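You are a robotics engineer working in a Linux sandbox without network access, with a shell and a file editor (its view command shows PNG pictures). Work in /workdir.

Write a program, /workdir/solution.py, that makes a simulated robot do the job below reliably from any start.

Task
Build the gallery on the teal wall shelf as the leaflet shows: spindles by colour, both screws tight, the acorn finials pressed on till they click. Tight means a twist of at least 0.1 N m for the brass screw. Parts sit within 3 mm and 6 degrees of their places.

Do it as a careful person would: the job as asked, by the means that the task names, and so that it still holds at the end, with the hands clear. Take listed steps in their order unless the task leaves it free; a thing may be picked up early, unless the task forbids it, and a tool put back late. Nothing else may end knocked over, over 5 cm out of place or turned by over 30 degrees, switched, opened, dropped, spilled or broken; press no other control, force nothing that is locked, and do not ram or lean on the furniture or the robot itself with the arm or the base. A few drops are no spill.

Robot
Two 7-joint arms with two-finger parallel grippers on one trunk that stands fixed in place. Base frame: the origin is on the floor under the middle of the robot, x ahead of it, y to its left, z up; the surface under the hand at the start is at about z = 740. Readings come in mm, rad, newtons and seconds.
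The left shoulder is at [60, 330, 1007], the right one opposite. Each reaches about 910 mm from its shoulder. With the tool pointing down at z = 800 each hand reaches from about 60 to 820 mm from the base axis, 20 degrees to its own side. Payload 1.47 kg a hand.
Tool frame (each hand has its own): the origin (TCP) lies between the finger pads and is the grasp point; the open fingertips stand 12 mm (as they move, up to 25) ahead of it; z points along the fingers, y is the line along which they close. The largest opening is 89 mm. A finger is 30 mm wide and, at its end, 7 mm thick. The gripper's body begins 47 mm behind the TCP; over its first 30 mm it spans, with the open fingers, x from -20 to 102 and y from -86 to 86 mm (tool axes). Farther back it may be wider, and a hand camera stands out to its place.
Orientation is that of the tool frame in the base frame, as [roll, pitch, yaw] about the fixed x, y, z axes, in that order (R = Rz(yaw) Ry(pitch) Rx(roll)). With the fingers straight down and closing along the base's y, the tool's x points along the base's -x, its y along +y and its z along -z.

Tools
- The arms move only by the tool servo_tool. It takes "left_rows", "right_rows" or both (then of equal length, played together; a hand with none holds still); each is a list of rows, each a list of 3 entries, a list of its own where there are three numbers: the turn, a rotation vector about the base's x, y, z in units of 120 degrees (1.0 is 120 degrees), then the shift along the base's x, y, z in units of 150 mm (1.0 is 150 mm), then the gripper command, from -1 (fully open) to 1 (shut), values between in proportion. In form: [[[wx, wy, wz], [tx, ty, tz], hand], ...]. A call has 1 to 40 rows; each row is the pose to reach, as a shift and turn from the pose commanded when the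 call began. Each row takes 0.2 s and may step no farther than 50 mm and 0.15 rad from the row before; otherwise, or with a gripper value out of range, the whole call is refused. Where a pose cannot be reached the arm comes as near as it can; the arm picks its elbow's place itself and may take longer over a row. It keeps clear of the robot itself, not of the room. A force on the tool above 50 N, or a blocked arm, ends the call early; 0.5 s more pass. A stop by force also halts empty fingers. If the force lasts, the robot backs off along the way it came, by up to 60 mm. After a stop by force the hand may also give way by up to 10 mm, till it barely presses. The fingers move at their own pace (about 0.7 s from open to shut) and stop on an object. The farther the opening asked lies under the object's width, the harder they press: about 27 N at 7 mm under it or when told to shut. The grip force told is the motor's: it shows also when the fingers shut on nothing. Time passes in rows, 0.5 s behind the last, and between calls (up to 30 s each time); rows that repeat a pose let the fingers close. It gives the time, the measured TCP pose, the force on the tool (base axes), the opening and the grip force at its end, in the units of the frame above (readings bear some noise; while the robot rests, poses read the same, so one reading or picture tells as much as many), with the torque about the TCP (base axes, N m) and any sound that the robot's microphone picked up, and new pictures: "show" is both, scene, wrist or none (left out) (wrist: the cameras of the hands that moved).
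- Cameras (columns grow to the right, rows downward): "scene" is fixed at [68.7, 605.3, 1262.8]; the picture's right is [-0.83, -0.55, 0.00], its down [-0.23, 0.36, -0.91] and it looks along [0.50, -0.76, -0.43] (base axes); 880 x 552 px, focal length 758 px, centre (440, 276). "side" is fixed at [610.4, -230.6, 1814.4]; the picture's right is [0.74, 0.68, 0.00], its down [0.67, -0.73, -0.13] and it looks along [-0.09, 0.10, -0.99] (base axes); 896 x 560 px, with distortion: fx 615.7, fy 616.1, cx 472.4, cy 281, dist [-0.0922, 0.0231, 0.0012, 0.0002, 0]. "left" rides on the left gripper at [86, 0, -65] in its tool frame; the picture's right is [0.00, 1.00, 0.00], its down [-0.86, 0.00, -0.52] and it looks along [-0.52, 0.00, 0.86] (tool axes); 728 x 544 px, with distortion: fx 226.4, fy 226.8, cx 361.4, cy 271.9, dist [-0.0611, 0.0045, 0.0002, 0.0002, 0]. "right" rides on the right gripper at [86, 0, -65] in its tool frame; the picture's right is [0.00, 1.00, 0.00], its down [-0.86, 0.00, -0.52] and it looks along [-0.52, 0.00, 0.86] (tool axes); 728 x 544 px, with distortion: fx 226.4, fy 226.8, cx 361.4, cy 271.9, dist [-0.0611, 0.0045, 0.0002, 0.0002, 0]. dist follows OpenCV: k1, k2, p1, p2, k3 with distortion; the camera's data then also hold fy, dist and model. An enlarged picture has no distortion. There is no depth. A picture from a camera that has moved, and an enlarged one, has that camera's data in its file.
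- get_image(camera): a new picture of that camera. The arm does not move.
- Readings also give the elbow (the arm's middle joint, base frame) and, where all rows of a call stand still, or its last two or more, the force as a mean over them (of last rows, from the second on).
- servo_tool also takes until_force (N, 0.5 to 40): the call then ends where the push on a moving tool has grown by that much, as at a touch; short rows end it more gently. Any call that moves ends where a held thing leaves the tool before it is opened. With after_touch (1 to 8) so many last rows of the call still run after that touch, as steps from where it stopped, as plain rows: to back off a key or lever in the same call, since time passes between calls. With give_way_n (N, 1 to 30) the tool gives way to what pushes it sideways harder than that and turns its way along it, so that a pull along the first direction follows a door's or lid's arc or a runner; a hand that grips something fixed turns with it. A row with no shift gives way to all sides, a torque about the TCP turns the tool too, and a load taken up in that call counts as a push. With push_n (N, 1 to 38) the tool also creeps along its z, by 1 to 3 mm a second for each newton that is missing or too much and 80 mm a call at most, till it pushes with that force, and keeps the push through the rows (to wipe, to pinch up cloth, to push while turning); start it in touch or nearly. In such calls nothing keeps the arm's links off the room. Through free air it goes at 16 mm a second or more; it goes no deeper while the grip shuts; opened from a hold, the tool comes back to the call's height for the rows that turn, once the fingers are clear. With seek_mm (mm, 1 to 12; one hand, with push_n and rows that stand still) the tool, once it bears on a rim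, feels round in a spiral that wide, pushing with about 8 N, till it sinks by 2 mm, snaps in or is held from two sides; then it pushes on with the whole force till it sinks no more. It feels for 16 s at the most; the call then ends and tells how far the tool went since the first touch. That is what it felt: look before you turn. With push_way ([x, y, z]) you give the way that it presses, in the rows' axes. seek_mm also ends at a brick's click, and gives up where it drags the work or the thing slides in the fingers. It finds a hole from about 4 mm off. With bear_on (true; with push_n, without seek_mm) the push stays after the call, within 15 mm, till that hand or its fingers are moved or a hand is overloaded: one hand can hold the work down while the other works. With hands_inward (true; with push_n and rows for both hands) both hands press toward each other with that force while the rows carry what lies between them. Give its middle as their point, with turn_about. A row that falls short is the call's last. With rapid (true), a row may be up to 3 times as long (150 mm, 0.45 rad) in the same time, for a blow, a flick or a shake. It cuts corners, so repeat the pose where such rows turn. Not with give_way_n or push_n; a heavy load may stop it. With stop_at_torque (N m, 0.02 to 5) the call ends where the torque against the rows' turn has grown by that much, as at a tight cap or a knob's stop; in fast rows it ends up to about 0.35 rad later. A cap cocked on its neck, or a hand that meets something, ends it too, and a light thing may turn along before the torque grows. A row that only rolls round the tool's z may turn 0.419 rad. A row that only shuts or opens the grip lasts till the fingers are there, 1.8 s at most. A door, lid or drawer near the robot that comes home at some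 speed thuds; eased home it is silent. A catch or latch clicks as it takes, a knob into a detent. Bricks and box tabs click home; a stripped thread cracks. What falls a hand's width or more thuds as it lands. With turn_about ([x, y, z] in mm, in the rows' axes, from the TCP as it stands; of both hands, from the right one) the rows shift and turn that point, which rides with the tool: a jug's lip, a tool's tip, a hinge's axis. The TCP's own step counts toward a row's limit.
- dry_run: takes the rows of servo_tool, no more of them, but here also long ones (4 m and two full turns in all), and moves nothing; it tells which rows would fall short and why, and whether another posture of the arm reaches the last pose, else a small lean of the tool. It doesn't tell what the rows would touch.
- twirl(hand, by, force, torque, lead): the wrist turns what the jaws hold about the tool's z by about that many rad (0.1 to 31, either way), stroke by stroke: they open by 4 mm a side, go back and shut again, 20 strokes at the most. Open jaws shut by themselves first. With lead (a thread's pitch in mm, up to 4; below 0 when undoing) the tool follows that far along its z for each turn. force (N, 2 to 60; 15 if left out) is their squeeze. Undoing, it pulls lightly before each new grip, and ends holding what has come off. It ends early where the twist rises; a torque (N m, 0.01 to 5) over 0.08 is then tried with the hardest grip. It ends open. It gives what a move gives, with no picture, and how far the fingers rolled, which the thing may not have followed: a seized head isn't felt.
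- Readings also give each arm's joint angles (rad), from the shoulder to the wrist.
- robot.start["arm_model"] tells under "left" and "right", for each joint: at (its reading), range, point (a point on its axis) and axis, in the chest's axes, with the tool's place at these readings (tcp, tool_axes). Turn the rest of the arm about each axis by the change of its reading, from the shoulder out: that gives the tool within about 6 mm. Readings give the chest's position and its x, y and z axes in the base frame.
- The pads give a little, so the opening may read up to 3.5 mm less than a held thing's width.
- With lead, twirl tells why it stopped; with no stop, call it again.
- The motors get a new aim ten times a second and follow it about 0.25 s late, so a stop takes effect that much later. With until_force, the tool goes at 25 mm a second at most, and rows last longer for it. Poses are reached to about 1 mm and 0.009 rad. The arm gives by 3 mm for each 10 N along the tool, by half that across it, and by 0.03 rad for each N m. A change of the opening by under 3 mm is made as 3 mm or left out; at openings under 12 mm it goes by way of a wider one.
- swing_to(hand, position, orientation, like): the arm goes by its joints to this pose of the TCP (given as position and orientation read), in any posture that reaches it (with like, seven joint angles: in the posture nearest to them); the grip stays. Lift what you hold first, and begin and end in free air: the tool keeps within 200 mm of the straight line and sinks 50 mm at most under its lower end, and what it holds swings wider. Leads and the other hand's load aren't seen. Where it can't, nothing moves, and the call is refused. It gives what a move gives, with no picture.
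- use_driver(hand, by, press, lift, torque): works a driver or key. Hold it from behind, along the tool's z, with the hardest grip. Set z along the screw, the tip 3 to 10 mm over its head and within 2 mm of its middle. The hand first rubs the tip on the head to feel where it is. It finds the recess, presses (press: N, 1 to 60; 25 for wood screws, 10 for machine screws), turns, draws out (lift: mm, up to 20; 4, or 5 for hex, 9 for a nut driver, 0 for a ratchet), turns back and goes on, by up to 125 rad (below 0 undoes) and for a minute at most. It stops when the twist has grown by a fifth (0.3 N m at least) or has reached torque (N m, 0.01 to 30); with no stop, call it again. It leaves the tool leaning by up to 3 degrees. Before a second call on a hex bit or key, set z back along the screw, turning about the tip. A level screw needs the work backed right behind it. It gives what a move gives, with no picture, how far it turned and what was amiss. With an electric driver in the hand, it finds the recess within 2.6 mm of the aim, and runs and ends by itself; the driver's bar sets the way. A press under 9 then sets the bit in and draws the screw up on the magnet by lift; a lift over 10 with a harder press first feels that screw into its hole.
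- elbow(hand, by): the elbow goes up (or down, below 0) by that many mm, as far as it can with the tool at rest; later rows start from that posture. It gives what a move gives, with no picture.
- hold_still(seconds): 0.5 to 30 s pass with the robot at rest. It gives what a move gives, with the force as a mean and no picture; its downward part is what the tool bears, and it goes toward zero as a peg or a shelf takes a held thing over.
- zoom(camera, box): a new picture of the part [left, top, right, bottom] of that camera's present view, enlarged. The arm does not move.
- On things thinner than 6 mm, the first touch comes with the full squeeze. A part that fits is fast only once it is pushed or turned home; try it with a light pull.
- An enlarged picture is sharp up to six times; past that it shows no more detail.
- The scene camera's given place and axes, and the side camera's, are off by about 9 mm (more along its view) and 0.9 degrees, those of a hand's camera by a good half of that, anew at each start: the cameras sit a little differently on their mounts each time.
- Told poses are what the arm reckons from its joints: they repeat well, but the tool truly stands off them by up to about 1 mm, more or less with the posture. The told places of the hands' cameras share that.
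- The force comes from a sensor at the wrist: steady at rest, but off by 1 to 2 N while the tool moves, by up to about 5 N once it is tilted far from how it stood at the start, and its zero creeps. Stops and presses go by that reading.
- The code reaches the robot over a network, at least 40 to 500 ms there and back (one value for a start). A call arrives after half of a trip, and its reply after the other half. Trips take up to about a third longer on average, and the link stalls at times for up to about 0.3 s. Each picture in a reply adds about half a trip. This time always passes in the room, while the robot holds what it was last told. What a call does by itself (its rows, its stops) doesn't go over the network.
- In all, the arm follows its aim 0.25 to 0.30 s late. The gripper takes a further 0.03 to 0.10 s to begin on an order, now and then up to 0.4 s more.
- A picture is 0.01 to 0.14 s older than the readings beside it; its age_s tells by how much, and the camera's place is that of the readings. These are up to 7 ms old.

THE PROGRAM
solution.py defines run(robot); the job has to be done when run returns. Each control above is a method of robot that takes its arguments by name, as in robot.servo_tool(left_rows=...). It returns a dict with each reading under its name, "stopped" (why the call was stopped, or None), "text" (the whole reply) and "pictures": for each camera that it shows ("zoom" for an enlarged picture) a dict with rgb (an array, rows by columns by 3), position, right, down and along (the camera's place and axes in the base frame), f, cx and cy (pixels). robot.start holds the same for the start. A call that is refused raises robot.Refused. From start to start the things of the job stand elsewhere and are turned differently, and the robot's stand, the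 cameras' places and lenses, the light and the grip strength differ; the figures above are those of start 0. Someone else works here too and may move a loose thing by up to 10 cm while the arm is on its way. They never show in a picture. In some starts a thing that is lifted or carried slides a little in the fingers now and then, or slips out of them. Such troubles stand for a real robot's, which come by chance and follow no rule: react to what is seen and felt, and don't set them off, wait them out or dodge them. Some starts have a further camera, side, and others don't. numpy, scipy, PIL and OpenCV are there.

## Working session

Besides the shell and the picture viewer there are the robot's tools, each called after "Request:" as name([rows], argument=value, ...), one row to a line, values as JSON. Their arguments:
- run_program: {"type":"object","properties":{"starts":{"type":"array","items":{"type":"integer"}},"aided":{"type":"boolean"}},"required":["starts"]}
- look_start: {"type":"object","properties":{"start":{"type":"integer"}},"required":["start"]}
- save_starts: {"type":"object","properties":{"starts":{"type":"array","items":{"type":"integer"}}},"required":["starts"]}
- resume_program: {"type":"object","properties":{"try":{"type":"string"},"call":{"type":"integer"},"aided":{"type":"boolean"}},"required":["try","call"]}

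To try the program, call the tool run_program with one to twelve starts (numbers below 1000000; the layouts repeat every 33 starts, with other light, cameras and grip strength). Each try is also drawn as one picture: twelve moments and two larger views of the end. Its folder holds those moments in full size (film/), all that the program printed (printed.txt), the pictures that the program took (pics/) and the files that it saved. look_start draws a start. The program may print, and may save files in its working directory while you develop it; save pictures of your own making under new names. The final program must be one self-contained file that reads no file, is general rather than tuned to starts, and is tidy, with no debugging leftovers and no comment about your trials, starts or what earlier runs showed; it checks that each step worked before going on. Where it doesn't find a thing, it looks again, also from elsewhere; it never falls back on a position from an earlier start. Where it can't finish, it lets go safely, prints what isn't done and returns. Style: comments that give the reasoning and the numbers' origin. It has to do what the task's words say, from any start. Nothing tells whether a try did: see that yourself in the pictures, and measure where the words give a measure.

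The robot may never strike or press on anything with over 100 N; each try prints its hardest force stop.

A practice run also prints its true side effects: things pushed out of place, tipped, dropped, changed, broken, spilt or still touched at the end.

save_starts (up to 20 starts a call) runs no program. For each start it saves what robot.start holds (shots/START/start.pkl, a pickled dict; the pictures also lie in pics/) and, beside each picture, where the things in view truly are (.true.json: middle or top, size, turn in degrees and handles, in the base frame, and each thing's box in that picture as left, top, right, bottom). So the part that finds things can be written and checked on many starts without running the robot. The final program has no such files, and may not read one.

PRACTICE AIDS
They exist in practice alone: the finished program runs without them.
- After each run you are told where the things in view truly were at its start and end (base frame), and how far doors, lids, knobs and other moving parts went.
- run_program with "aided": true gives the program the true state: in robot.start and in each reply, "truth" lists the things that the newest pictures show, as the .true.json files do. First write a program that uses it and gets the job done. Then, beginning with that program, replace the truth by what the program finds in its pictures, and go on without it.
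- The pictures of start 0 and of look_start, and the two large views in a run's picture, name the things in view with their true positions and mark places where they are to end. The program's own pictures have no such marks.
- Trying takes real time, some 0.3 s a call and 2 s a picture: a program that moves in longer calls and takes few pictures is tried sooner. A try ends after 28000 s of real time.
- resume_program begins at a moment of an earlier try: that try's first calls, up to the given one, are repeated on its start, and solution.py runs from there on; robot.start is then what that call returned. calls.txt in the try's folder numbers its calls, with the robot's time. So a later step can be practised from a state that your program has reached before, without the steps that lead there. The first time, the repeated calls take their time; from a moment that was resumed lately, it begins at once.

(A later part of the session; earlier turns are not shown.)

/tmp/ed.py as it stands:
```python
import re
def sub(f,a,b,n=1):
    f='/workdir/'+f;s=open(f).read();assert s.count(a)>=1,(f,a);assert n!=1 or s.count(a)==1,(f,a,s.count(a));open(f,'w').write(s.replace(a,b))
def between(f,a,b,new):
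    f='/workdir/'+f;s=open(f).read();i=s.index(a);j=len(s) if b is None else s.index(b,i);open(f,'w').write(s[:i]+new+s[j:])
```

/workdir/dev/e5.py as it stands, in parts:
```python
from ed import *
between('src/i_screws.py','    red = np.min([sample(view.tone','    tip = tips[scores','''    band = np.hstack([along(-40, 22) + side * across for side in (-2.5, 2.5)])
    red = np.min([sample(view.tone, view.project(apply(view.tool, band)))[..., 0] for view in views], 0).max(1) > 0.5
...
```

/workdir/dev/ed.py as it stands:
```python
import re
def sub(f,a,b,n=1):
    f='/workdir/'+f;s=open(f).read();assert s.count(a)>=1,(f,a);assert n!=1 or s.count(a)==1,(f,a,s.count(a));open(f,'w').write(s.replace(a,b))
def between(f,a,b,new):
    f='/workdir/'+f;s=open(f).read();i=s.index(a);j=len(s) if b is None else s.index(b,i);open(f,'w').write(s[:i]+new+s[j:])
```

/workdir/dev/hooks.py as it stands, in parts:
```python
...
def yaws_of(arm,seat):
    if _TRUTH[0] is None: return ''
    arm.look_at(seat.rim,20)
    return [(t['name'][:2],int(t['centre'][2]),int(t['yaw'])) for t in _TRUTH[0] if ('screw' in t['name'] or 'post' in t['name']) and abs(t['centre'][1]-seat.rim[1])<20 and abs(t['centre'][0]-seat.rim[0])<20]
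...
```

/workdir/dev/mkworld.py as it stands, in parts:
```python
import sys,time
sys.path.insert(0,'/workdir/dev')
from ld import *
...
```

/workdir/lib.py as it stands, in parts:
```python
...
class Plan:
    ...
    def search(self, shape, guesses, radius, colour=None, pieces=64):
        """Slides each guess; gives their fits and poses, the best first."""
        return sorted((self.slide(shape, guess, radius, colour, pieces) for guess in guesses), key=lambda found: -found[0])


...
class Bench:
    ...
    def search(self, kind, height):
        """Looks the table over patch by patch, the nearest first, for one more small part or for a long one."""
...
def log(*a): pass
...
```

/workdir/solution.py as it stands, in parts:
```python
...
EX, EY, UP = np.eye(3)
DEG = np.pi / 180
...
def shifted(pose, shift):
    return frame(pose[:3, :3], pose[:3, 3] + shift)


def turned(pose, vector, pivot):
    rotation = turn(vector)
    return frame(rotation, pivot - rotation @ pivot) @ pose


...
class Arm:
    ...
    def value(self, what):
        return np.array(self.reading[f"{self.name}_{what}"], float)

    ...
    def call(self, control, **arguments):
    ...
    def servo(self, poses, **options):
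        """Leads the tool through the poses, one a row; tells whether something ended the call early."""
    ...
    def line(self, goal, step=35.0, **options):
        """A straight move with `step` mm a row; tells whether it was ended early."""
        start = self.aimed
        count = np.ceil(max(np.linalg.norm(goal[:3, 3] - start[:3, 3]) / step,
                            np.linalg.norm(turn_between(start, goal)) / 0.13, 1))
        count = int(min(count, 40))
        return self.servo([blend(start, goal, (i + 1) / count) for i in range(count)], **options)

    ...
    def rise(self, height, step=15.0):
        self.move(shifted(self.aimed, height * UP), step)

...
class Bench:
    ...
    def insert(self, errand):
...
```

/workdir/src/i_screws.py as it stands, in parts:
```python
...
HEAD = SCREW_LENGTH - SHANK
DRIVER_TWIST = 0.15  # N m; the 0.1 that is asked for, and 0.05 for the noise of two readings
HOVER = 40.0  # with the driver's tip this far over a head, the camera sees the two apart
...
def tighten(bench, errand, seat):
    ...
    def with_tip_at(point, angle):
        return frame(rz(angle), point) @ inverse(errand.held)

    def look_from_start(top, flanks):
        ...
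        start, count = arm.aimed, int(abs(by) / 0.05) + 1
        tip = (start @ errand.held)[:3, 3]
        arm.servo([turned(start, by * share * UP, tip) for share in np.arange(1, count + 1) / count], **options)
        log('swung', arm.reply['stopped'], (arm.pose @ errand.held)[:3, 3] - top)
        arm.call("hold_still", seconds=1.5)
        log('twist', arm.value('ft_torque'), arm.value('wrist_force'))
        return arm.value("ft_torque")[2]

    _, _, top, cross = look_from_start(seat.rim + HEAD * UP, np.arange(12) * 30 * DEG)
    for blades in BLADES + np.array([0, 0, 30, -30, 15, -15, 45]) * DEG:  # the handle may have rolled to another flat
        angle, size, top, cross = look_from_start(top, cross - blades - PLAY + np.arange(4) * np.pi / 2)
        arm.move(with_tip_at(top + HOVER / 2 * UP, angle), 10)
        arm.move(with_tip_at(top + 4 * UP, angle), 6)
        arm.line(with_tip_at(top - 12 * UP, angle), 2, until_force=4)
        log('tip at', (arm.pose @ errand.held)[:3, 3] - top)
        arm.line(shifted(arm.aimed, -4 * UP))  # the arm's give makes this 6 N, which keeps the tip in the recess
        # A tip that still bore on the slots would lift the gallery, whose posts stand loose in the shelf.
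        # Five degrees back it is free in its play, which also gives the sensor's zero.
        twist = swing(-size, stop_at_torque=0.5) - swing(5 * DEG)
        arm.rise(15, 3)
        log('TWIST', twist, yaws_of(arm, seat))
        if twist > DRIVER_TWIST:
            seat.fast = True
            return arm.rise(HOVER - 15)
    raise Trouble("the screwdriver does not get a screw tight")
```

```bash
cd /workdir; grep -n "tip at\|swung\|twist\|TWIST\|driver 0\|driver 1\|TROUBLE\|head \|CROSS\|swing" runs/024_start10/log.txt | sed -n 1,200p | awk -F'[][ ]+' '{print}' | grep -A40 -m1 " swing" | cut -c1-190 | head -60; sed -n '/^98[0-9]\|^99[0-9]\|^100[0-9]\|^101[0-9]/p' runs/024_start10/calls.txt | cut -c1-150 | head -50
```

```text
1:[  1    4.0]    l swing_to   p [ 289.8  620.1 1026.7] yaw 60 tilt -0 w 88.8 0.0 F [0.2 0.1 0.1] T [-0.02  0.03  0.  ] q [-0.92 -0.37  0.01  2.23  0.01  1.28  0.14]  
6:[  8   18.9]    r swing_to   p [ 677.  -145.5  918.4] yaw -26 tilt -0 w 88.8 0.0 F [-0.4  0.1 -0.1] T [-0.02 -0.05  0.  ] q [ 0.25  0.66  0.06  1.26 -0.04  1.23  0.77]  
8:[ 11   22.9]    r swing_to   p [ 676.8 -146.   918.6] yaw 62 tilt -0 w 88.8 0.0 F [-0.4  0.2  0.1] T [-0.03 -0.06  0.  ] q [ 0.23  0.65  0.1   1.26 -0.06  1.23 -0.76]  
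10:[ 14   26.9]    r swing_to   p [ 676.9 -145.8  918.9] yaw 150 tilt 0 w 88.8 0.1 F [ 0.2  0.  -0.2] T [ 0.01  0.04 -0.01] q [ 0.2   0.65  0.13  1.26 -0.08  1.23 -2.29]  
28:[ 39   62.5]    r swing_to   p [ 290.2 -619.4 1027.3] yaw -60 tilt 0 w 88.8 0.0 F [-0.5  0.2 -0.2] T [-0.04 -0.06 -0.01] q [-0.93 -0.37  0.03  2.23  0.01  1.28  0.14]  
29:[ 40   65.4]    l swing_to   p [ 593.9  438.1 1016. ] yaw 83 tilt -1 w 88.8 0.1 F [0.  0.1 0. ] T [0.   0.   0.01] q [-0.2   0.19 -0.01  1.67  0.03  1.23  1.22]  
30:[ 41   68.2]    l swing_to   p [658.7  -5.2 920.3] yaw 104 tilt -4 w 88.8 0.1 F [ 0.4  0.1 -0.4] T [-0.01  0.04  0.01] q [ 0.55  0.75 -0.07  1.11  0.05  1.19  2.3 ]  
32:[ 44   73.0]    l swing_to   p [658.3  -6.7 920.3] yaw 16 tilt 4 w 88.8 0.2 F [ 0.  -0.3  0. ] T [0.04 0.   0.01] q [ 0.55  0.75 -0.06  1.11  0.04  1.19  0.78]  
34:[ 47   76.9]    l swing_to   p [658.2  -6.3 920.2] yaw -72 tilt 4 w 88.8 0.0 F [ 0.  -0.4 -0.1] T [0.05 0.   0.01] q [ 0.52  0.75 -0.01  1.12  0.01  1.19 -0.75]  
36:[ 50   80.9]    l swing_to   p [658.7  -6.7 920.4] yaw -160 tilt -3 w 88.8 0.1 F [ 0.1 -0.1  0. ] T [0.02 0.02 0.01] q [ 0.53  0.75 -0.03  1.11  0.03  1.19 -2.29]  
54:[ 75  118.4]    l swing_to   p [ 289.4  620.2 1027.1] yaw 60 tilt -0 w 88.8 0.1 F [ 0.1 -0.2  0.1] T [0.04 0.02 0.  ] q [-0.92 -0.36  0.01  2.23  0.01  1.27  0.14]  
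56:[ 76  148.3]    l swing_to   p [515.1 461.5 983.6] yaw 47 tilt 9 w 88.8 0.0 F [ 0.2 -0.1 -0.1] T [0.02 0.03 0.  ] q [-0.22 -0.06  0.01  2.09 -0.19  1.04  0.7 ]  
57:[ 77  150.6]    l swing_to   p [582.8 110.9 917.7] yaw 30 tilt 19 w 88.8 0.1 F [ 0.2  0.2 -0.3] T [-0.01  0.01  0.  ] q [ 0.45  0.25  0.03  1.94 -0.39  0.81  1.26]  
99:[110  201.8]    l swing_to   p [667.3 358.  887.6] yaw -33 tilt 75 w 34.1 0.1 F [ 0.2 -0.2 -0.5] T [-0.02 -0.06  0.02] q [-0.2   0.4  -0.09  2.16  2.06  1.   -2.59]  
108:[118  214.6]    l swing_to   p [643.9  95.8 937.5] yaw -28 tilt 12 w 22.1 27.9 F [ 0.5  0.  -0.2] T [ 0.    0.07 -0.01] q [ 0.35  0.41  0.01  1.65  0.1   0.88 -0.17]  
109:[119  218.1]    l swing_to   p [ 648.  -212.9 1055.8] yaw -0 tilt 75 w 22.1 27.9 F [ 0.2  0.4 -1. ] T [-0.02 -0.1  -0.04] q [ 0.86  0.75  0.11  1.18 -1.58  0.92  1.82]  
128:[133  253.9]    l swing_to   p [ 654.4  460.8 1005.1] yaw 49 tilt 38 w 30.5 0.1 F [ 0.1  0.4 -0.4] T [ 0.   -0.01 -0.01] q [-0.    0.3   0.01  1.72 -0.85  1.09  1.13]  
129:[134  256.6]    l swing_to   p [ 289.7  619.2 1027.1] yaw 60 tilt 0 w 30.5 0.1 F [0.6 0.2 0. ] T [-0.04  0.09  0.  ] q [-0.92 -0.37  0.02  2.24  0.    1.27  0.13]  
145:[148  282.4]    r swing_to   p [ 659.1 -166.4  896.9] yaw 90 tilt -1 w 21.1 27.9 F [-0.1  0.  -0.2] T [-0.02 -0.02  0.  ] q [ 0.28  0.58 -0.02  1.45 -0.    1.12 -1.3 ]  
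281:[256  460.3]    r swing_to   p [660.7  12.7 891.9] yaw -105 tilt -15 w 21.6 27.9 F [-0.4  0.1 -0.1] T [-0.03 -0.06 -0.02] q [ 0.47  0.71 -0.02  1.31  0.25  0.96  2.17]  
316:[284  509.3]    l swing_to   p [660.    9.  931.3] yaw -120 tilt 0 w 17.5 27.7 F [0.2 0.4 0.5] T [-0.05  0.04 -0.01] q [ 0.49  0.83  0.    0.93  0.    1.38 -1.61]  
384:[338  603.5]    l swing_to   p [ 657.  -120.7  900.2] yaw -45 tilt 15 w 17.5 28.1 F [-0.3  0.4  0.3] T [-0.03 -0.01 -0.01] q [ 0.61  0.89  0.04  1.01  0.01  0.99 -0.15]  
472:[407  719.9]    r swing_to   p [636.2 -91.6 913.1] yaw -83 tilt 28 w 26.4 0.0 F [-0.7 -0.3  0.7] T [ 0.06 -0.03  0.05] q [ 1.29  0.74 -0.95  1.62  0.01  0.93  2.06]  
473:[408  721.4]    r swing_to   p [593.5 -22.2 976.3] yaw -91 tilt 19 w 26.4 0.1 F [-0.4  0.   0.1] T [-0.02  0.    0.01] q [ 1.87  0.9  -1.4   1.96  0.04  0.51  2.51]  
492:[421  735.3]    r swing_to   p [548.3 -34.8 843.4] yaw -85 tilt 26 w 25.9 0.1 F [-0.4  0.4  0.6] T [-0.03 -0.04  0.01] q [ 1.28  0.65 -0.68  1.73 -0.14  0.96  2.31]  
493:[422  736.9]    r swing_to   p [525.3 -25.6 976.1] yaw -75 tilt 19 w 26.4 0.0 F [-0.8  0.1  0.1] T [-0.03 -0.11  0.04] q [ 0.69  0.4   0.02  1.5  -0.32  1.4   2.1 ]  
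528:[451  778.2]    r swing_to   p [643.4 -73.4 930.1] yaw 116 tilt 8 w 31.7 0.1 F [-0.4  0.2  0.2] T [-0.07 -0.05 -0.03] q [-0.05  0.4   0.47  1.81 -0.02  0.61 -1.67]  
529:[452  779.5]    r swing_to   p [ 626.4 -112.2  975.7] yaw 149 tilt -23 w 31.7 0.0 F [-0.6  0.   0.5] T [-0.05 -0.01 -0.01] q [ 0.3   0.12  0.07  2.18 -0.03  0.17 -2.1 ]  
547:[467  807.4]    r swing_to   p [ 591.2 -304.3  802.4] yaw -147 tilt -0 w 22.8 0.1 F [-0.5  0.1  0.5] T [-0.02 -0.07  0.  ] q [-0.    0.43  0.05  1.98 -0.03  0.73  2.64]  
574:[488  841.2]    r swing_to   p [ 545.  -348.6  864.3] yaw 15 tilt -8 w 18.7 0.1 F [-0.4 -0.1  0.4] T [ 0.03 -0.03  0.03] q [ 0.18  0.29  0.04  2.07 -0.78  1.08  0.49]  
575:[489  844.4]    r swing_to   p [ 585.5 -308.7  925.2] yaw 74 tilt 20 w 18.7 0.1 F [-0.6  0.6  0.1] T [-0.13 -0.07 -0.05] q [-0.1   0.19  0.02  1.97  0.41  0.96 -1.61]  
611:[521  901.3]    r swing_to   p [636.   56.4 927.1] yaw 0 tilt 83 w 10.8 28.0 F [-0.7  0.2  0. ] T [-0.02  0.01 -0.03] q [ 0.83  0.56 -0.05  1.87 -2.13  0.96  2.56]  
631:[536  921.2]    r swing_to   p [ 657.1 -213.7  944. ] yaw 13 tilt -0 w 22.8 0.1 F [-0.8  0.2  0. ] T [-0.04 -0.11  0.  ] q [ 0.18  0.49  0.01  1.44 -0.01  1.21 -0.02]  
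837:[796 1356.2]    l swing_to   p [ 575.2  456.4 1007.9] yaw 59 tilt -2 w 22.8 0.1 F [-0.2 -0.5  1.3] T [ 0.06 -0.03  0.  ] q [-0.22  0.18 -0.04  1.71  0.05  1.25  0.74]  
838:[797 1358.0]    l swing_to   p [ 289.   619.5 1027.3] yaw 60 tilt 0 w 22.8 0.1 F [-0.2 -0.7  0.9] T [ 0.08 -0.03 -0.01] q [-0.93 -0.37  0.02  2.24  0.01  1.27  0.14]  
842:[801 1367.2]    r swing_to   p [ 707.1 -270.6  873.2] yaw -0 tilt 19 w 22.8 0.0 F [-0.7  0.4  0.1] T [-0.09 -0.07 -0.02] q [ 0.04  0.49  0.07  1.78 -0.1   0.54  0.17]  
844:[803 1368.3] TROUBLE no screwdriver is found that can be gripped 
860:[816 1390.5] swing 1.6 78 40 [-0.11  0.49 -0.12  1.57  1.22  1.53 -2.08]
862:[818 1397.8]    r swing_to   p [ 656.1 -229.2 1063.4] yaw 85 tilt 68 w 32.4 27.6 F [-0.6  0.7 -1.1] T [-0.04 -0.02 -0.08] q [-0.33  0.45  0.15  1.54  1.12  1.48 -1.97]  
864:[820 1398.9] head 0.9495201339210365 [ 2.87 -0.02 -0.  ]
865:[820 1398.9] driver 0.17 [-143.08    0.63   78.78] [0.01 0.01 0.01 0.05 0.15 0.16 0.17 0.17 0.17 0.13 0.07]
980 1653.0 s hold_still
981 1655.0 s servo_tool
982 1656.1 s hold_still
983 1656.2 s zoom
984 1658.4 s servo_tool
985 1659.5 s hold_still
986 1659.5 s zoom
987 1661.2 s hold_still
988 1661.3 s zoom
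989 1663.5 s servo_tool
990 1665.0 s servo_tool
991 1665.9 s servo_tool
992 1669.3 s servo_tool
993 1671.4 s hold_still
994 1672.5 s servo_tool
995 1674.6 s hold_still
996 1676.4 s servo_tool
997 1677.5 s hold_still
998 1677.6 s zoom
999 1679.7 s servo_tool
1000 1682.7 s swing_to
1001 1686.1 s swing_to
1002 1687.2 s hold_still
1003 1687.3 s zoom
1004 1688.9 s hold_still
1005 1689.0 s zoom
1006 1691.3 s servo_tool
1007 1693.0 s servo_tool
1008 1693.9 s servo_tool
1009 1697.3 s servo_tool
1010 1699.4 s hold_still
1011 1700.4 s servo_tool
1012 1702.5 s hold_still
1013 1704.3 s servo_tool
1014 1705.4 s hold_still
1015 1705.5 s zoom
1016 1707.6 s servo_tool
1017 1709.6 s swing_to
1018 1710.7 s servo_tool
1019 1711.5 s servo_tool
```

```bash
cd /workdir; grep -E "^\[(8[2-9][0-9]|9[0-9][0-9]|10[0-5][0-9]) " runs/024_start10/log.txt | grep "tip at\|twist\|TWIST\|driver [01]\|TROUBLE\|head \|STOP\|stopp" | cut -c1-110 | head -90
```

```text
[820 1398.9] head 0.9495201339210365 [ 2.87 -0.02 -0.  ]
[820 1398.9] driver 0.17 [-143.08    0.63   78.78] [0.01 0.01 0.01 0.05 0.15 0.16 0.17 0.17 0.17 0.13 0.07]
[828 1410.5] head 0.9164997808285039 [ 2.2 -0.2 -0. ]
[828 1410.5] driver 0.10 [-142.71    2.09   79.61] [-0.    0.01  0.01  0.05  0.08  0.1   0.09  0.09  0.03  0.0
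[832 1416.2]    r servo_tool 8 {'until_force': 4} p [ 647.3 -220.4 1022.5] yaw 24 tilt 66 w 32.4 28.5 F [-0.4 
[832 1416.2] tip at [ 0.91  0.4  -1.14]
[835 1422.5] twist [-0.23  0.04 -0.07] [-0.2 -0.4  6.7]
[837 1425.7] twist [-0.13  0.03  0.  ] [-0.5 -0.4  6.7]
[840 1428.5] TWIST -0.07 [('sq', 796, -3), ('br', 845, 105)]
[846 1436.6] head 0.8714904579079366 [ 2.96 -0.28 -0.  ]
[846 1436.6] driver 0.15 [-143.01    2.45   78.93] [ 0.01  0.02  0.01  0.08  0.15  0.15  0.08  0.05  0.02  0.0
[850 1442.5]    r servo_tool 8 {'until_force': 4} p [ 654.3 -227.6 1023.5] yaw 65 tilt 66 w 31.7 28.0 F [-0.2 
[850 1442.5] tip at [-0.24 -0.86 -0.18]
[853 1448.9] twist [-0.18 -0.04 -0.08] [-0.1 -0.2  5.2]
[855 1452.0] twist [-0.13  0.01 -0.08] [-0.7 -0.1  5.5]
[858 1454.8] TWIST 0.0 [('sq', 796, -3), ('br', 845, 105)]
[861 1458.9] head 0.8262703429796414 [ 2.93 -0.02 -0.  ]
[861 1458.9] driver 0.11 [-143.09    1.26   78.77] [ 0.01  0.01  0.01  0.04  0.1   0.11  0.11  0.07  0.02  0. 
[865 1464.9]    r servo_tool 8 {'until_force': 4} p [ 657.3 -228.4 1023.1] yaw 77 tilt 66 w 31.7 28.0 F [-0.1 
[865 1464.9] tip at [-0.92  0.8  -0.44]
[868 1471.2] twist [-0.1  -0.12 -0.05] [ 0.5 -0.1  4.7]
[870 1474.5] twist [-0.09 -0.12 -0.08] [0.3 0.1 4.6]
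[873 1477.2] TWIST 0.03 [('sq', 796, -3), ('br', 845, 105)]
[879 1487.0] head 0.8545672671813169 [ 2.05 -0.31 -0.  ]
[879 1487.0] driver 0.07 [-143.1     1.81   78.74] [ 0.    0.01  0.02  0.04  0.07  0.07  0.07  0.04  0.03  0.0
[883 1492.9]    r servo_tool 8 {'until_force': 4} p [ 651.4 -225.9 1021.4] yaw 55 tilt 66 w 31.7 27.7 F [-0.3 
[883 1492.9] tip at [ 0.36 -0.05 -2.21]
[886 1499.3] twist [-0.21 -0.17 -0.06] [ 0.7 -0.7  5.9]
[888 1502.4] twist [-0.12 -0.15 -0.09] [0.1 0.1 5.6]
[891 1505.3] TWIST 0.03 [('sq', 796, -3), ('br', 845, 105)]
[896 1512.8] head 0.8316188305571008 [ 2.69  0.73 -0.  ]
[896 1512.8] driver 0.11 [-143.27    2.64   78.3 ] [ 0.    0.01 -0.    0.03  0.09  0.1   0.11  0.04  0.03  0.0
[900 1518.8]    r servo_tool 8 {'until_force': 4} p [ 664.7 -227.1 1020.1] yaw 107 tilt 66 w 31.7 28.4 F [-0.5
[900 1518.8] tip at [ 1.23  0.28 -3.47]
[903 1526.0] twist [-0.12 -0.13 -0.03] [0.8 0.  3.4]
[905 1529.1] twist [-0.06 -0.15 -0.04] [0.7 0.  3.6]
[908 1531.8] TWIST 0.010000000000000002 [('sq', 796, -3), ('br', 845, 88)]
[913 1539.2] head 0.7128159230656664 [ 2.78 -0.34 -0.  ]
[913 1539.2] driver 0.11 [-143.51    2.93   77.76] [ 0.02  0.03  0.02  0.07  0.11  0.11  0.1   0.02  0.04  0.0
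[917 1545.4]    r servo_tool 8 {'until_force': 4} p [ 648.7 -223.8 1018. ] yaw 36 tilt 66 w 31.7 28.6 F [-0.8 
[917 1545.4] tip at [-0.87 -0.85 -5.57]
[920 1551.8] twist [-0.27 -0.06 -0.03] [-0.3 -1.3  6.4]
[922 1555.3] twist [-0.22 -0.04 -0.02] [-0.4 -1.1  6.2]
[925 1558.0] TWIST -0.009999999999999998 [('sq', 796, -3), ('br', 845, 88)]
[930 1565.6] head 0.5416358483821406 [ 1.8  -0.66 -0.  ]
[934 1579.7]    r servo_tool 22 {'until_force': 3} p [ 773.1 -423.9  781.5] yaw -91 tilt -20 w 31.7 28.3 F [-0
[936 1582.4] TROUBLE a screw's head is not down on the rail 
[950 1605.7] head 0.9469114241029697 [ 1.74  0.39 -0.  ]
[950 1605.7] driver 0.19 [-139.54    3.02   83.18] [ 0.02  0.   -0.    0.01  0.02  0.05  0.08  0.18  0.18  0.1
[956 1617.1] head 0.8925668809113203 [ 2.46  0.59 -0.  ]
[956 1617.1] driver 0.11 [-139.22    1.52   83.94] [-0.01  0.01  0.03  0.04  0.05  0.1   0.11  0.08  0.04  0.0
[960 1622.7]    r servo_tool 8 {'until_force': 4} p [ 662.1 -229.1 1022.7] yaw 98 tilt 65 w 31.9 27.6 F [-0.3 
[960 1622.7] tip at [-0.18  0.38  0.02]
[963 1629.1] twist [ 0.04 -0.2  -0.1 ] [0.1 0.5 4.5]
[965 1632.2] twist [ 0.12 -0.19 -0.09] [0.  0.8 3.9]
[968 1634.9] TWIST -0.010000000000000009 [('sq', 796, -3), ('br', 845, 88)]
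[971 1638.1] head 0.8836220942248431 [ 2.6   0.51 -0.  ]
[971 1638.1] driver 0.13 [-139.05    1.85   84.27] [-0.01  0.    0.    0.03  0.09  0.13  0.12  0.03  0.01  0.0
[975 1643.6]    r servo_tool 8 {'until_force': 4} p [ 659.6 -228.7 1022.4] yaw 87 tilt 64 w 31.9 28.1 F [0.  0
[975 1643.6] tip at [-0.08  0.26 -0.38]
[978 1649.9] twist [ 0.17 -0.17 -0.09] [0.  1.2 2.4]
[980 1653.0] twist [ 0.12 -0.15 -0.1 ] [0.2 1.3 3.1]
[983 1656.1] TWIST 0.010000000000000009 [('sq', 796, -3), ('br', 845, 88)]
[986 1659.5] head 0.9256248789207067 [ 2.87  0.13 -0.  ]
[986 1659.5] driver 0.10 [-138.75    1.81   84.93] [-0.    0.    0.01  0.03  0.08  0.09  0.1   0.08  0.01  0.0
[990 1665.0]    r servo_tool 8 {'until_force': 4} p [ 657.5 -229.4 1022.5] yaw 77 tilt 64 w 31.9 28.0 F [-0.4 
[990 1665.0] tip at [ 0.32 -0.83 -0.4 ]
[993 1671.4] twist [-0.09 -0.13 -0.08] [-0.1 -0.2  4.3]
[995 1674.6] twist [-0.03 -0.03 -0.07] [-0.3  0.4  4.5]
[998 1677.5] TWIST -0.009999999999999995 [('sq', 796, -3), ('br', 845, 88)]
[1003 1687.2] head 0.9168980770245018 [ 1.46  0.78 -0.  ]
[1003 1687.2] driver 0.18 [-138.91    2.87   84.55] [ 0.03  0.02  0.02  0.05  0.18  0.17  0.16  0.11  0.03  0.
[1007 1693.0]    r servo_tool 8 {'until_force': 4} p [ 648.5 -201.9 1022.4] yaw -47 tilt 64 w 31.9 27.7 F [-0.
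[1007 1693.0] tip at [-0.63 -0.24 -0.39]
[1010 1699.4] twist [-0.25  0.07  0.04] [-1.1 -0.8  2.8]
[1012 1702.5] twist [-0.22 -0.02  0.07] [-0.9 -1.3  3.9]
[1015 1705.4] TWIST -0.030000000000000006 [('sq', 810, -3), ('br', 859, 94)]
[1017 1709.6]    r swing_to   p [ 643.4 -235.8 1026.7] yaw -65 tilt 42 w 31.9 27.8 F [ 0.1  2.1 -2.2] T [ 0.37
[1022 1721.1]    r servo_tool 22 {'until_force': 3} p [ 772.2 -423.2  782.1] yaw -91 tilt -23 w 31.7 28.5 F [-
[1024 1723.6] TROUBLE the right arm was stopped: stopped (right hand): the force on the tool passed its limit 
[1037 1748.2] head 0.11045084824332868 [-3.13 -2.13 -0.  ]
[1041 1761.7]    r servo_tool 22 {'until_force': 3} p [ 772.7 -422.3  783.3] yaw -90 tilt -19 w 31.9 28.1 F [-
[1043 1764.3] TROUBLE a screw's head is not down on the rail 
[1057 1789.7] head 0.13136601545861418 [-2.98 -1.56 -0.  ]
```

```bash
cd /workdir; grep -E "^\[(99[4-9]|100[0-9]|101[0-9]) " runs/024_start10/log.txt | grep " r " | sed 's/q \[.*//' | cut -c1-170; cat dev/hooks.py | head -70
```

```text
[994 1672.5]    r servo_tool 2  p [ 650.2 -225.  1022.4] yaw 42 tilt 64 w 31.9 28.1 F [-0.9  0.1  4.2] T [ 0.03  0.02 -0.02] 
[996 1676.4]    r servo_tool 5  p [ 649.4 -224.6 1033.5] yaw 43 tilt 64 w 31.9 28.2 F [-0.6  0.4 -0.9] T [-0.05 -0.02 -0.08] 
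[999 1679.7]    r servo_tool 1  p [ 649.1 -224.4 1058.6] yaw 42 tilt 64 w 31.9 28.0 F [-0.7  0.1 -1. ] T [-0.02 -0.02 -0.08] 
[1000 1682.7]    r swing_to   p [ 574.1 -161.6  963.9] yaw 9 tilt 9 w 31.9 28.0 F [-0.4  0.5 -0.8] T [-0.09 -0.06 -0.02] 
[1001 1686.1]    r swing_to   p [ 650.2 -202.9 1063. ] yaw -47 tilt 64 w 31.9 27.4 F [-0.3  0.2 -0.4] T [0.01 0.05 0.02] 
[1006 1691.3]    r servo_tool 7  p [ 648.4 -202.1 1027.5] yaw -47 tilt 64 w 31.9 28.0 F [-0.4  0.3 -0.3] T [0.01 0.06 0.01] 
[1007 1693.0]    r servo_tool 8 {'until_force': 4} p [ 648.5 -201.9 1022.4] yaw -47 tilt 64 w 31.9 27.7 F [-0.6 -0.1  0.6] T [-0.02  0.04  0.05] 
[1008 1693.9]    r servo_tool 1  p [ 648.6 -201.7 1022.4] yaw -48 tilt 64 w 31.9 28.0 F [-1.7 -0.2  6.2] T [-0.09  0.13  0.07] 
[1009 1697.3]    r servo_tool 14 {'stop_at_torque': 0.5} p [ 658.2 -199.  1021.9] yaw -87 tilt 64 w 31.9 27.4 F [-0.6  0.5  4.6] T [-0.06  0.09  0.03] 
[1011 1700.4]    r servo_tool 2  p [ 657.  -199.3 1019.2] yaw -83 tilt 65 w 31.9 28.0 F [-0.7 -1.3  3.6] T [-0.22 -0.05 -0.02] 
[1013 1704.3]    r servo_tool 6  p [ 657.4 -198.7 1033.2] yaw -82 tilt 63 w 31.9 28.2 F [-1.1  1.9 -2.5] T [0.34 0.01 0.08] 
[1016 1707.6]    r servo_tool 1  p [ 657.1 -199.1 1057.1] yaw -83 tilt 64 w 31.9 28.2 F [-0.3  0.6 -2.9] T [ 0.03 -0.13  0.1 ] 
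[1017 1709.6]    r swing_to   p [ 643.4 -235.8 1026.7] yaw -65 tilt 42 w 31.9 27.8 F [ 0.1  2.1 -2.2] T [ 0.37 -0.03  0.04] 
[1018 1710.7]    r servo_tool 2  p [ 643.8 -238.5 1056.9] yaw -65 tilt 43 w 31.9 28.1 F [-0.5  0.5 -1. ] T [-0.03 -0.05  0.04] 
[1019 1711.5]    r servo_tool 1  p [ 642.6 -235.3 1057.6] yaw -64 tilt 42 w 31.9 28.3 F [-0.7 -0.2 -0.5] T [ 0.03 -0.02  0.07] 
import pickle as _pk, time as _time
_LOG=open('log.txt','w',buffering=1);_N=[0];_CALLS=[0];_ROBOT=[None];_T=[0.];_TRUTH=[None]
np.set_printoptions(precision=2,suppress=True,linewidth=200)
def log(*a): print(f'[{_CALLS[0]:3d} {_T[0]:6.1f}]',*a,file=_LOG)
_vi=View.__init__
def _view_init(self,picture,arm):
    _vi(self,picture,arm);self.n=_N[0];_N[0]+=1
    pic={k:v for k,v in picture.items() if k!='rgb'}
    _pk.dump(dict(jpg=cv2.imencode('.webp',picture['rgb'],[cv2.IMWRITE_WEBP_QUALITY,101])[1],pic=pic,name=arm.name,tool=arm.told_pose,opening=arm.opening,correction=arm.mount.correction,offset=arm.mount.offset,gains=arm.mount.gains,camera=arm.camera,truth=arm.reading.get('truth'),call=_CALLS[0]),open(f'v{self.n:03d}.pkl','wb'))
    log('view',self.n,arm.name,'f',round(self.f))
View.__init__=_view_init
_call=Arm.call
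def _logged_call(self,control,**a):
    _CALLS[0]+=1;c0=_time.process_time()
    try: r=_call(self,control,**a)
    except Trouble as e:
        _CALLS[0]-=isinstance(e,Refusal);log('  REFUSED',control,e);raise
    _T[0]=self.reading['t'];_TRUTH[0]=r.get('truth',_TRUTH[0])
    if control not in('zoom','hold_still'):
        R=self.told_pose
        rows=a.get(self.name+'_rows')
        extra=[l for l in r['text'].split('\n') if not l.startswith(('t:','left_','right_','chest','left joints','right joints','stopped'))]
        if len(extra)>4: extra=extra[-4:]
        log('  ',self.name[0],control,len(rows) if rows else '',{k:v for k,v in a.items() if k not in('hand','position','orientation','like','left_rows','right_rows')} or '','p',self.pose[:3,3].round(1),'yaw %.0f tilt %.0f'%(azimuth(np.cross(R[:3,1],-UP))/DEG,np.arctan2(R[2,0],-R[2,2])/DEG),'w',self.opening,self.value('grasp_force'),'F',self.value('wrist_force'),'T',self.value('ft_torque'),'q',self.joints,(r['stopped'] or '')[:90],extra or '')
    return r
Arm.call=_logged_call
def yt(p): return 'yaw %.0f tilt %.0f'%(azimuth(np.cross(p[:3,1],-UP))/DEG,np.arctan2(p[2,0],-p[2,2])/DEG)
def checkpoint(job):
    if not job.steps: return
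    w=job.world;seats=[s for st in job.steps for s in st]
    d=dict(shelf=w.shelf,board=w.board,things=[(t.kind.name,t.pose,t.merit,t.set_aside,seats.index(t.seat) if t.seat else None) for t in w.things],
      arms=[(a.mount.correction,a.mount.offset,a.mount.gains,a.aim,a.grip,a.lens,a.camera,a.shoulder) for a in job.arms],calls=_CALLS[0],n=_N[0],extra=[(s.fast,s.pose,s.entry,s.checked) for s in seats],home=job.homes.get(DRIVERS))
    _pk.dump(d,open(f'cp{_CALLS[0]:04d}.pkl','wb'));log('CHECKPOINT',_CALLS[0],sum(s.thing is not None for s in seats),'cpu %.0f'%_time.process_time())
def restore(robot,f):
    d=_pk.load(open(f,'rb'));job=Bench.__new__(Bench);job.arms=[];job.focus=d['shelf'][:3,3];job.shelf_in_doubt=False;job.homes={} if d.get('home') is None else {DRIVERS:d['home']}
    for name,v in zip(('left','right'),d['arms']):
        a=Arm.__new__(Arm);a.robot,a.name,a.side=robot,name,1 if name=='left' else -1
        a.mount=Mount(v[2]);a.mount.correction,a.mount.offset=v[:2];a.aim,a.grip,a.lens,a.camera,a.shoulder=v[3:];a.load=np.zeros((0,3));a.reading={};a.clicks=0;a.tried,a.snags=[],[];job.arms.append(a)
    job.left,job.right=job.arms;job.world=w=World(d['shelf']);w.board=d['board'];job.steps=leaflet_steps(w.shelf);seats=[s for st in job.steps for s in st]
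    K={k.name:k for k in SMALL_KINDS+LONG_KINDS}
    for n,p,m,sa,si in d['things']:
        t=Thing(K[n],p);t.merit,t.set_aside=m,sa;w.things.append(t)
        if si is not None: t.seat=seats[si];t.seat.thing=t
    for s,x in zip(seats,d['extra']):
        if len(x)==4: s.fast,s.pose,s.entry,s.checked=x
        else:
            rim=s.rim[2];s.fast,s.pose=x
            if s.kind is SCREWS and s.pose[2,3]<rim-SHANK+.5: s.entry=SHANK
        if s.thing: s.thing.pose=s.pose
    _CALLS[0]=d['calls'];_N[0]=d['n']
    for a in job.arms: a.call('hold_still',seconds=0.5)
    return job
def last_error(e):
    import traceback
    return traceback.format_exc() if not isinstance(e,Trouble) else ''
def log_thing(t,length,colour): t.debug=t.share,length,colour

def yaws_of(arm,seat):
    if _TRUTH[0] is None: return ''
    arm.look_at(seat.rim,20)
    return [(t['name'][:2],int(t['centre'][2]),int(t['yaw'])) for t in _TRUTH[0] if ('screw' in t['name'] or 'post' in t['name']) and abs(t['centre'][1]-seat.rim[1])<20 and abs(t['centre'][0]-seat.rim[0])<20]
def experiment(bench,errand,goal,seen): return goal,seen
```

```bash
cd /workdir; cat > /tmp/g.py <<'E'
import re,glob
import numpy as np
def vec(l,k): return np.array(re.search(k+r' \[([^\]]*)\]',l).group(1).split(),float)
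out=[]
for f in sorted(glob.glob('runs/024_*/log.txt')):
    L=open(f).read().split('\n')
    for i,l in enumerate(L):
        if 'tip at' in l:
            pre=[x for x in L[:i] if 'servo_tool' in x][-2]
            j=next((k for k in range(i,len(L)) if 'TWIST' in L[k]),None)
            if j is None: continue
            post=[x for x in L[i:j] if 'servo_tool' in x][-1]
            out.append((round(float(vec(post,' F')[2]-vec(pre,' F')[2]),1),round(float(np.linalg.norm((vec(post,' T')-vec(pre,' T'))[:2])),2)))
print(sorted(out))
E
python3 /tmp/g.py
```

```text
[(-2.2, 0.33), (-0.8, 0.09), (-0.6, 0.09), (-0.6, 0.13), (-0.6, 0.14), (-0.5, 0.06), (-0.5, 0.07), (-0.5, 0.07), (-0.5, 0.11), (-0.4, 0.07), (-0.4, 0.07), (-0.4, 0.08), (-0.4, 0.11), (-0.4, 0.12), (-0.4, 0.2), (-0.3, 0.06), (-0.3, 0.07), (-0.3, 0.08), (-0.3, 0.09), (-0.3, 0.1), (-0.3, 0.1), (-0.2, 0.08), (-0.2, 0.09), (-0.1, 0.04), (-0.1, 0.04), (-0.1, 0.06), (-0.1, 0.06), (-0.1, 0.07), (-0.1, 0.12), (0.0, 0.02), (0.0, 0.04), (0.0, 0.05), (0.0, 0.05), (0.0, 0.05), (0.0, 0.05), (0.0, 0.06), (0.0, 0.09), (0.1, 0.01), (0.1, 0.03), (0.1, 0.03), (0.1, 0.03), (0.1, 0.04), (0.1, 0.04), (0.1, 0.09), (0.1, 0.11), (0.2, 0.11), (0.2, 0.12), (0.2, 0.14), (0.3, 0.07), (0.3, 0.12), (0.4, 0.1), (0.4, 0.15), (0.6, 0.11)]
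```

```bash
cd /workdir/dev; cat > /tmp/e1.py <<'E'
import sys; sys.path.insert(0,'/workdir/dev')
from ed import *
sub('src/i_screws.py','''    _, _, top, cross = look_from_start(seat.rim + HEAD * UP''','''    def draw_out(unloaded):
        """Lifts the tip out of the recess. If it sticks, the gallery comes along and adds 2 N; then it is rocked."""
        start = arm.pose
        tip = (start @ errand.held)[:3, 3]
        for rock in np.array([0, 4, 8, 12]) * DEG:
            arm.servo([turned(shifted(start, 0.5 * i * UP), rock * np.sin(i * np.pi / 3) * UP, tip) for i in range(13)])
            arm.call("hold_still", seconds=1)
            log('drawn out', arm.value("wrist_force")[2] - unloaded)
            if arm.value("wrist_force")[2] > unloaded - 1.3:
                break
            arm.line(start, 2, until_force=6)
        arm.rise(HOVER - 9)

    _, _, top, cross = look_from_start(seat.rim + HEAD * UP''')
sub('src/i_screws.py','''        arm.line(with_tip_at(top - 12 * UP, angle), 2, until_force=4)
''','''        unloaded = arm.value("wrist_force")[2]
        arm.line(with_tip_at(top - 12 * UP, angle), 2, until_force=4)
''')
sub('src/i_screws.py','''        arm.rise(15, 3)
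        log('TWIST', twist, yaws_of(arm, seat))
        if twist > DRIVER_TWIST:
            seat.fast = True
            return arm.rise(HOVER - 15)
''','''        draw_out(unloaded)
        log('TWIST', twist, yaws_of(arm, seat))
        if twist > DRIVER_TWIST:
            seat.fast = True
            return
''')
E
python3 /tmp/e1.py; cd ..; python3 build.py dev/hooks.py dev/main.py; cat dev/main.py; python3 -c "import ast;ast.parse(open('solution.py').read())"
```

```text
_run=run
def run(robot):
    try: _run(robot)
    except Exception:
        import traceback;log('CRASH',traceback.format_exc());print(traceback.format_exc()[-600:])
```

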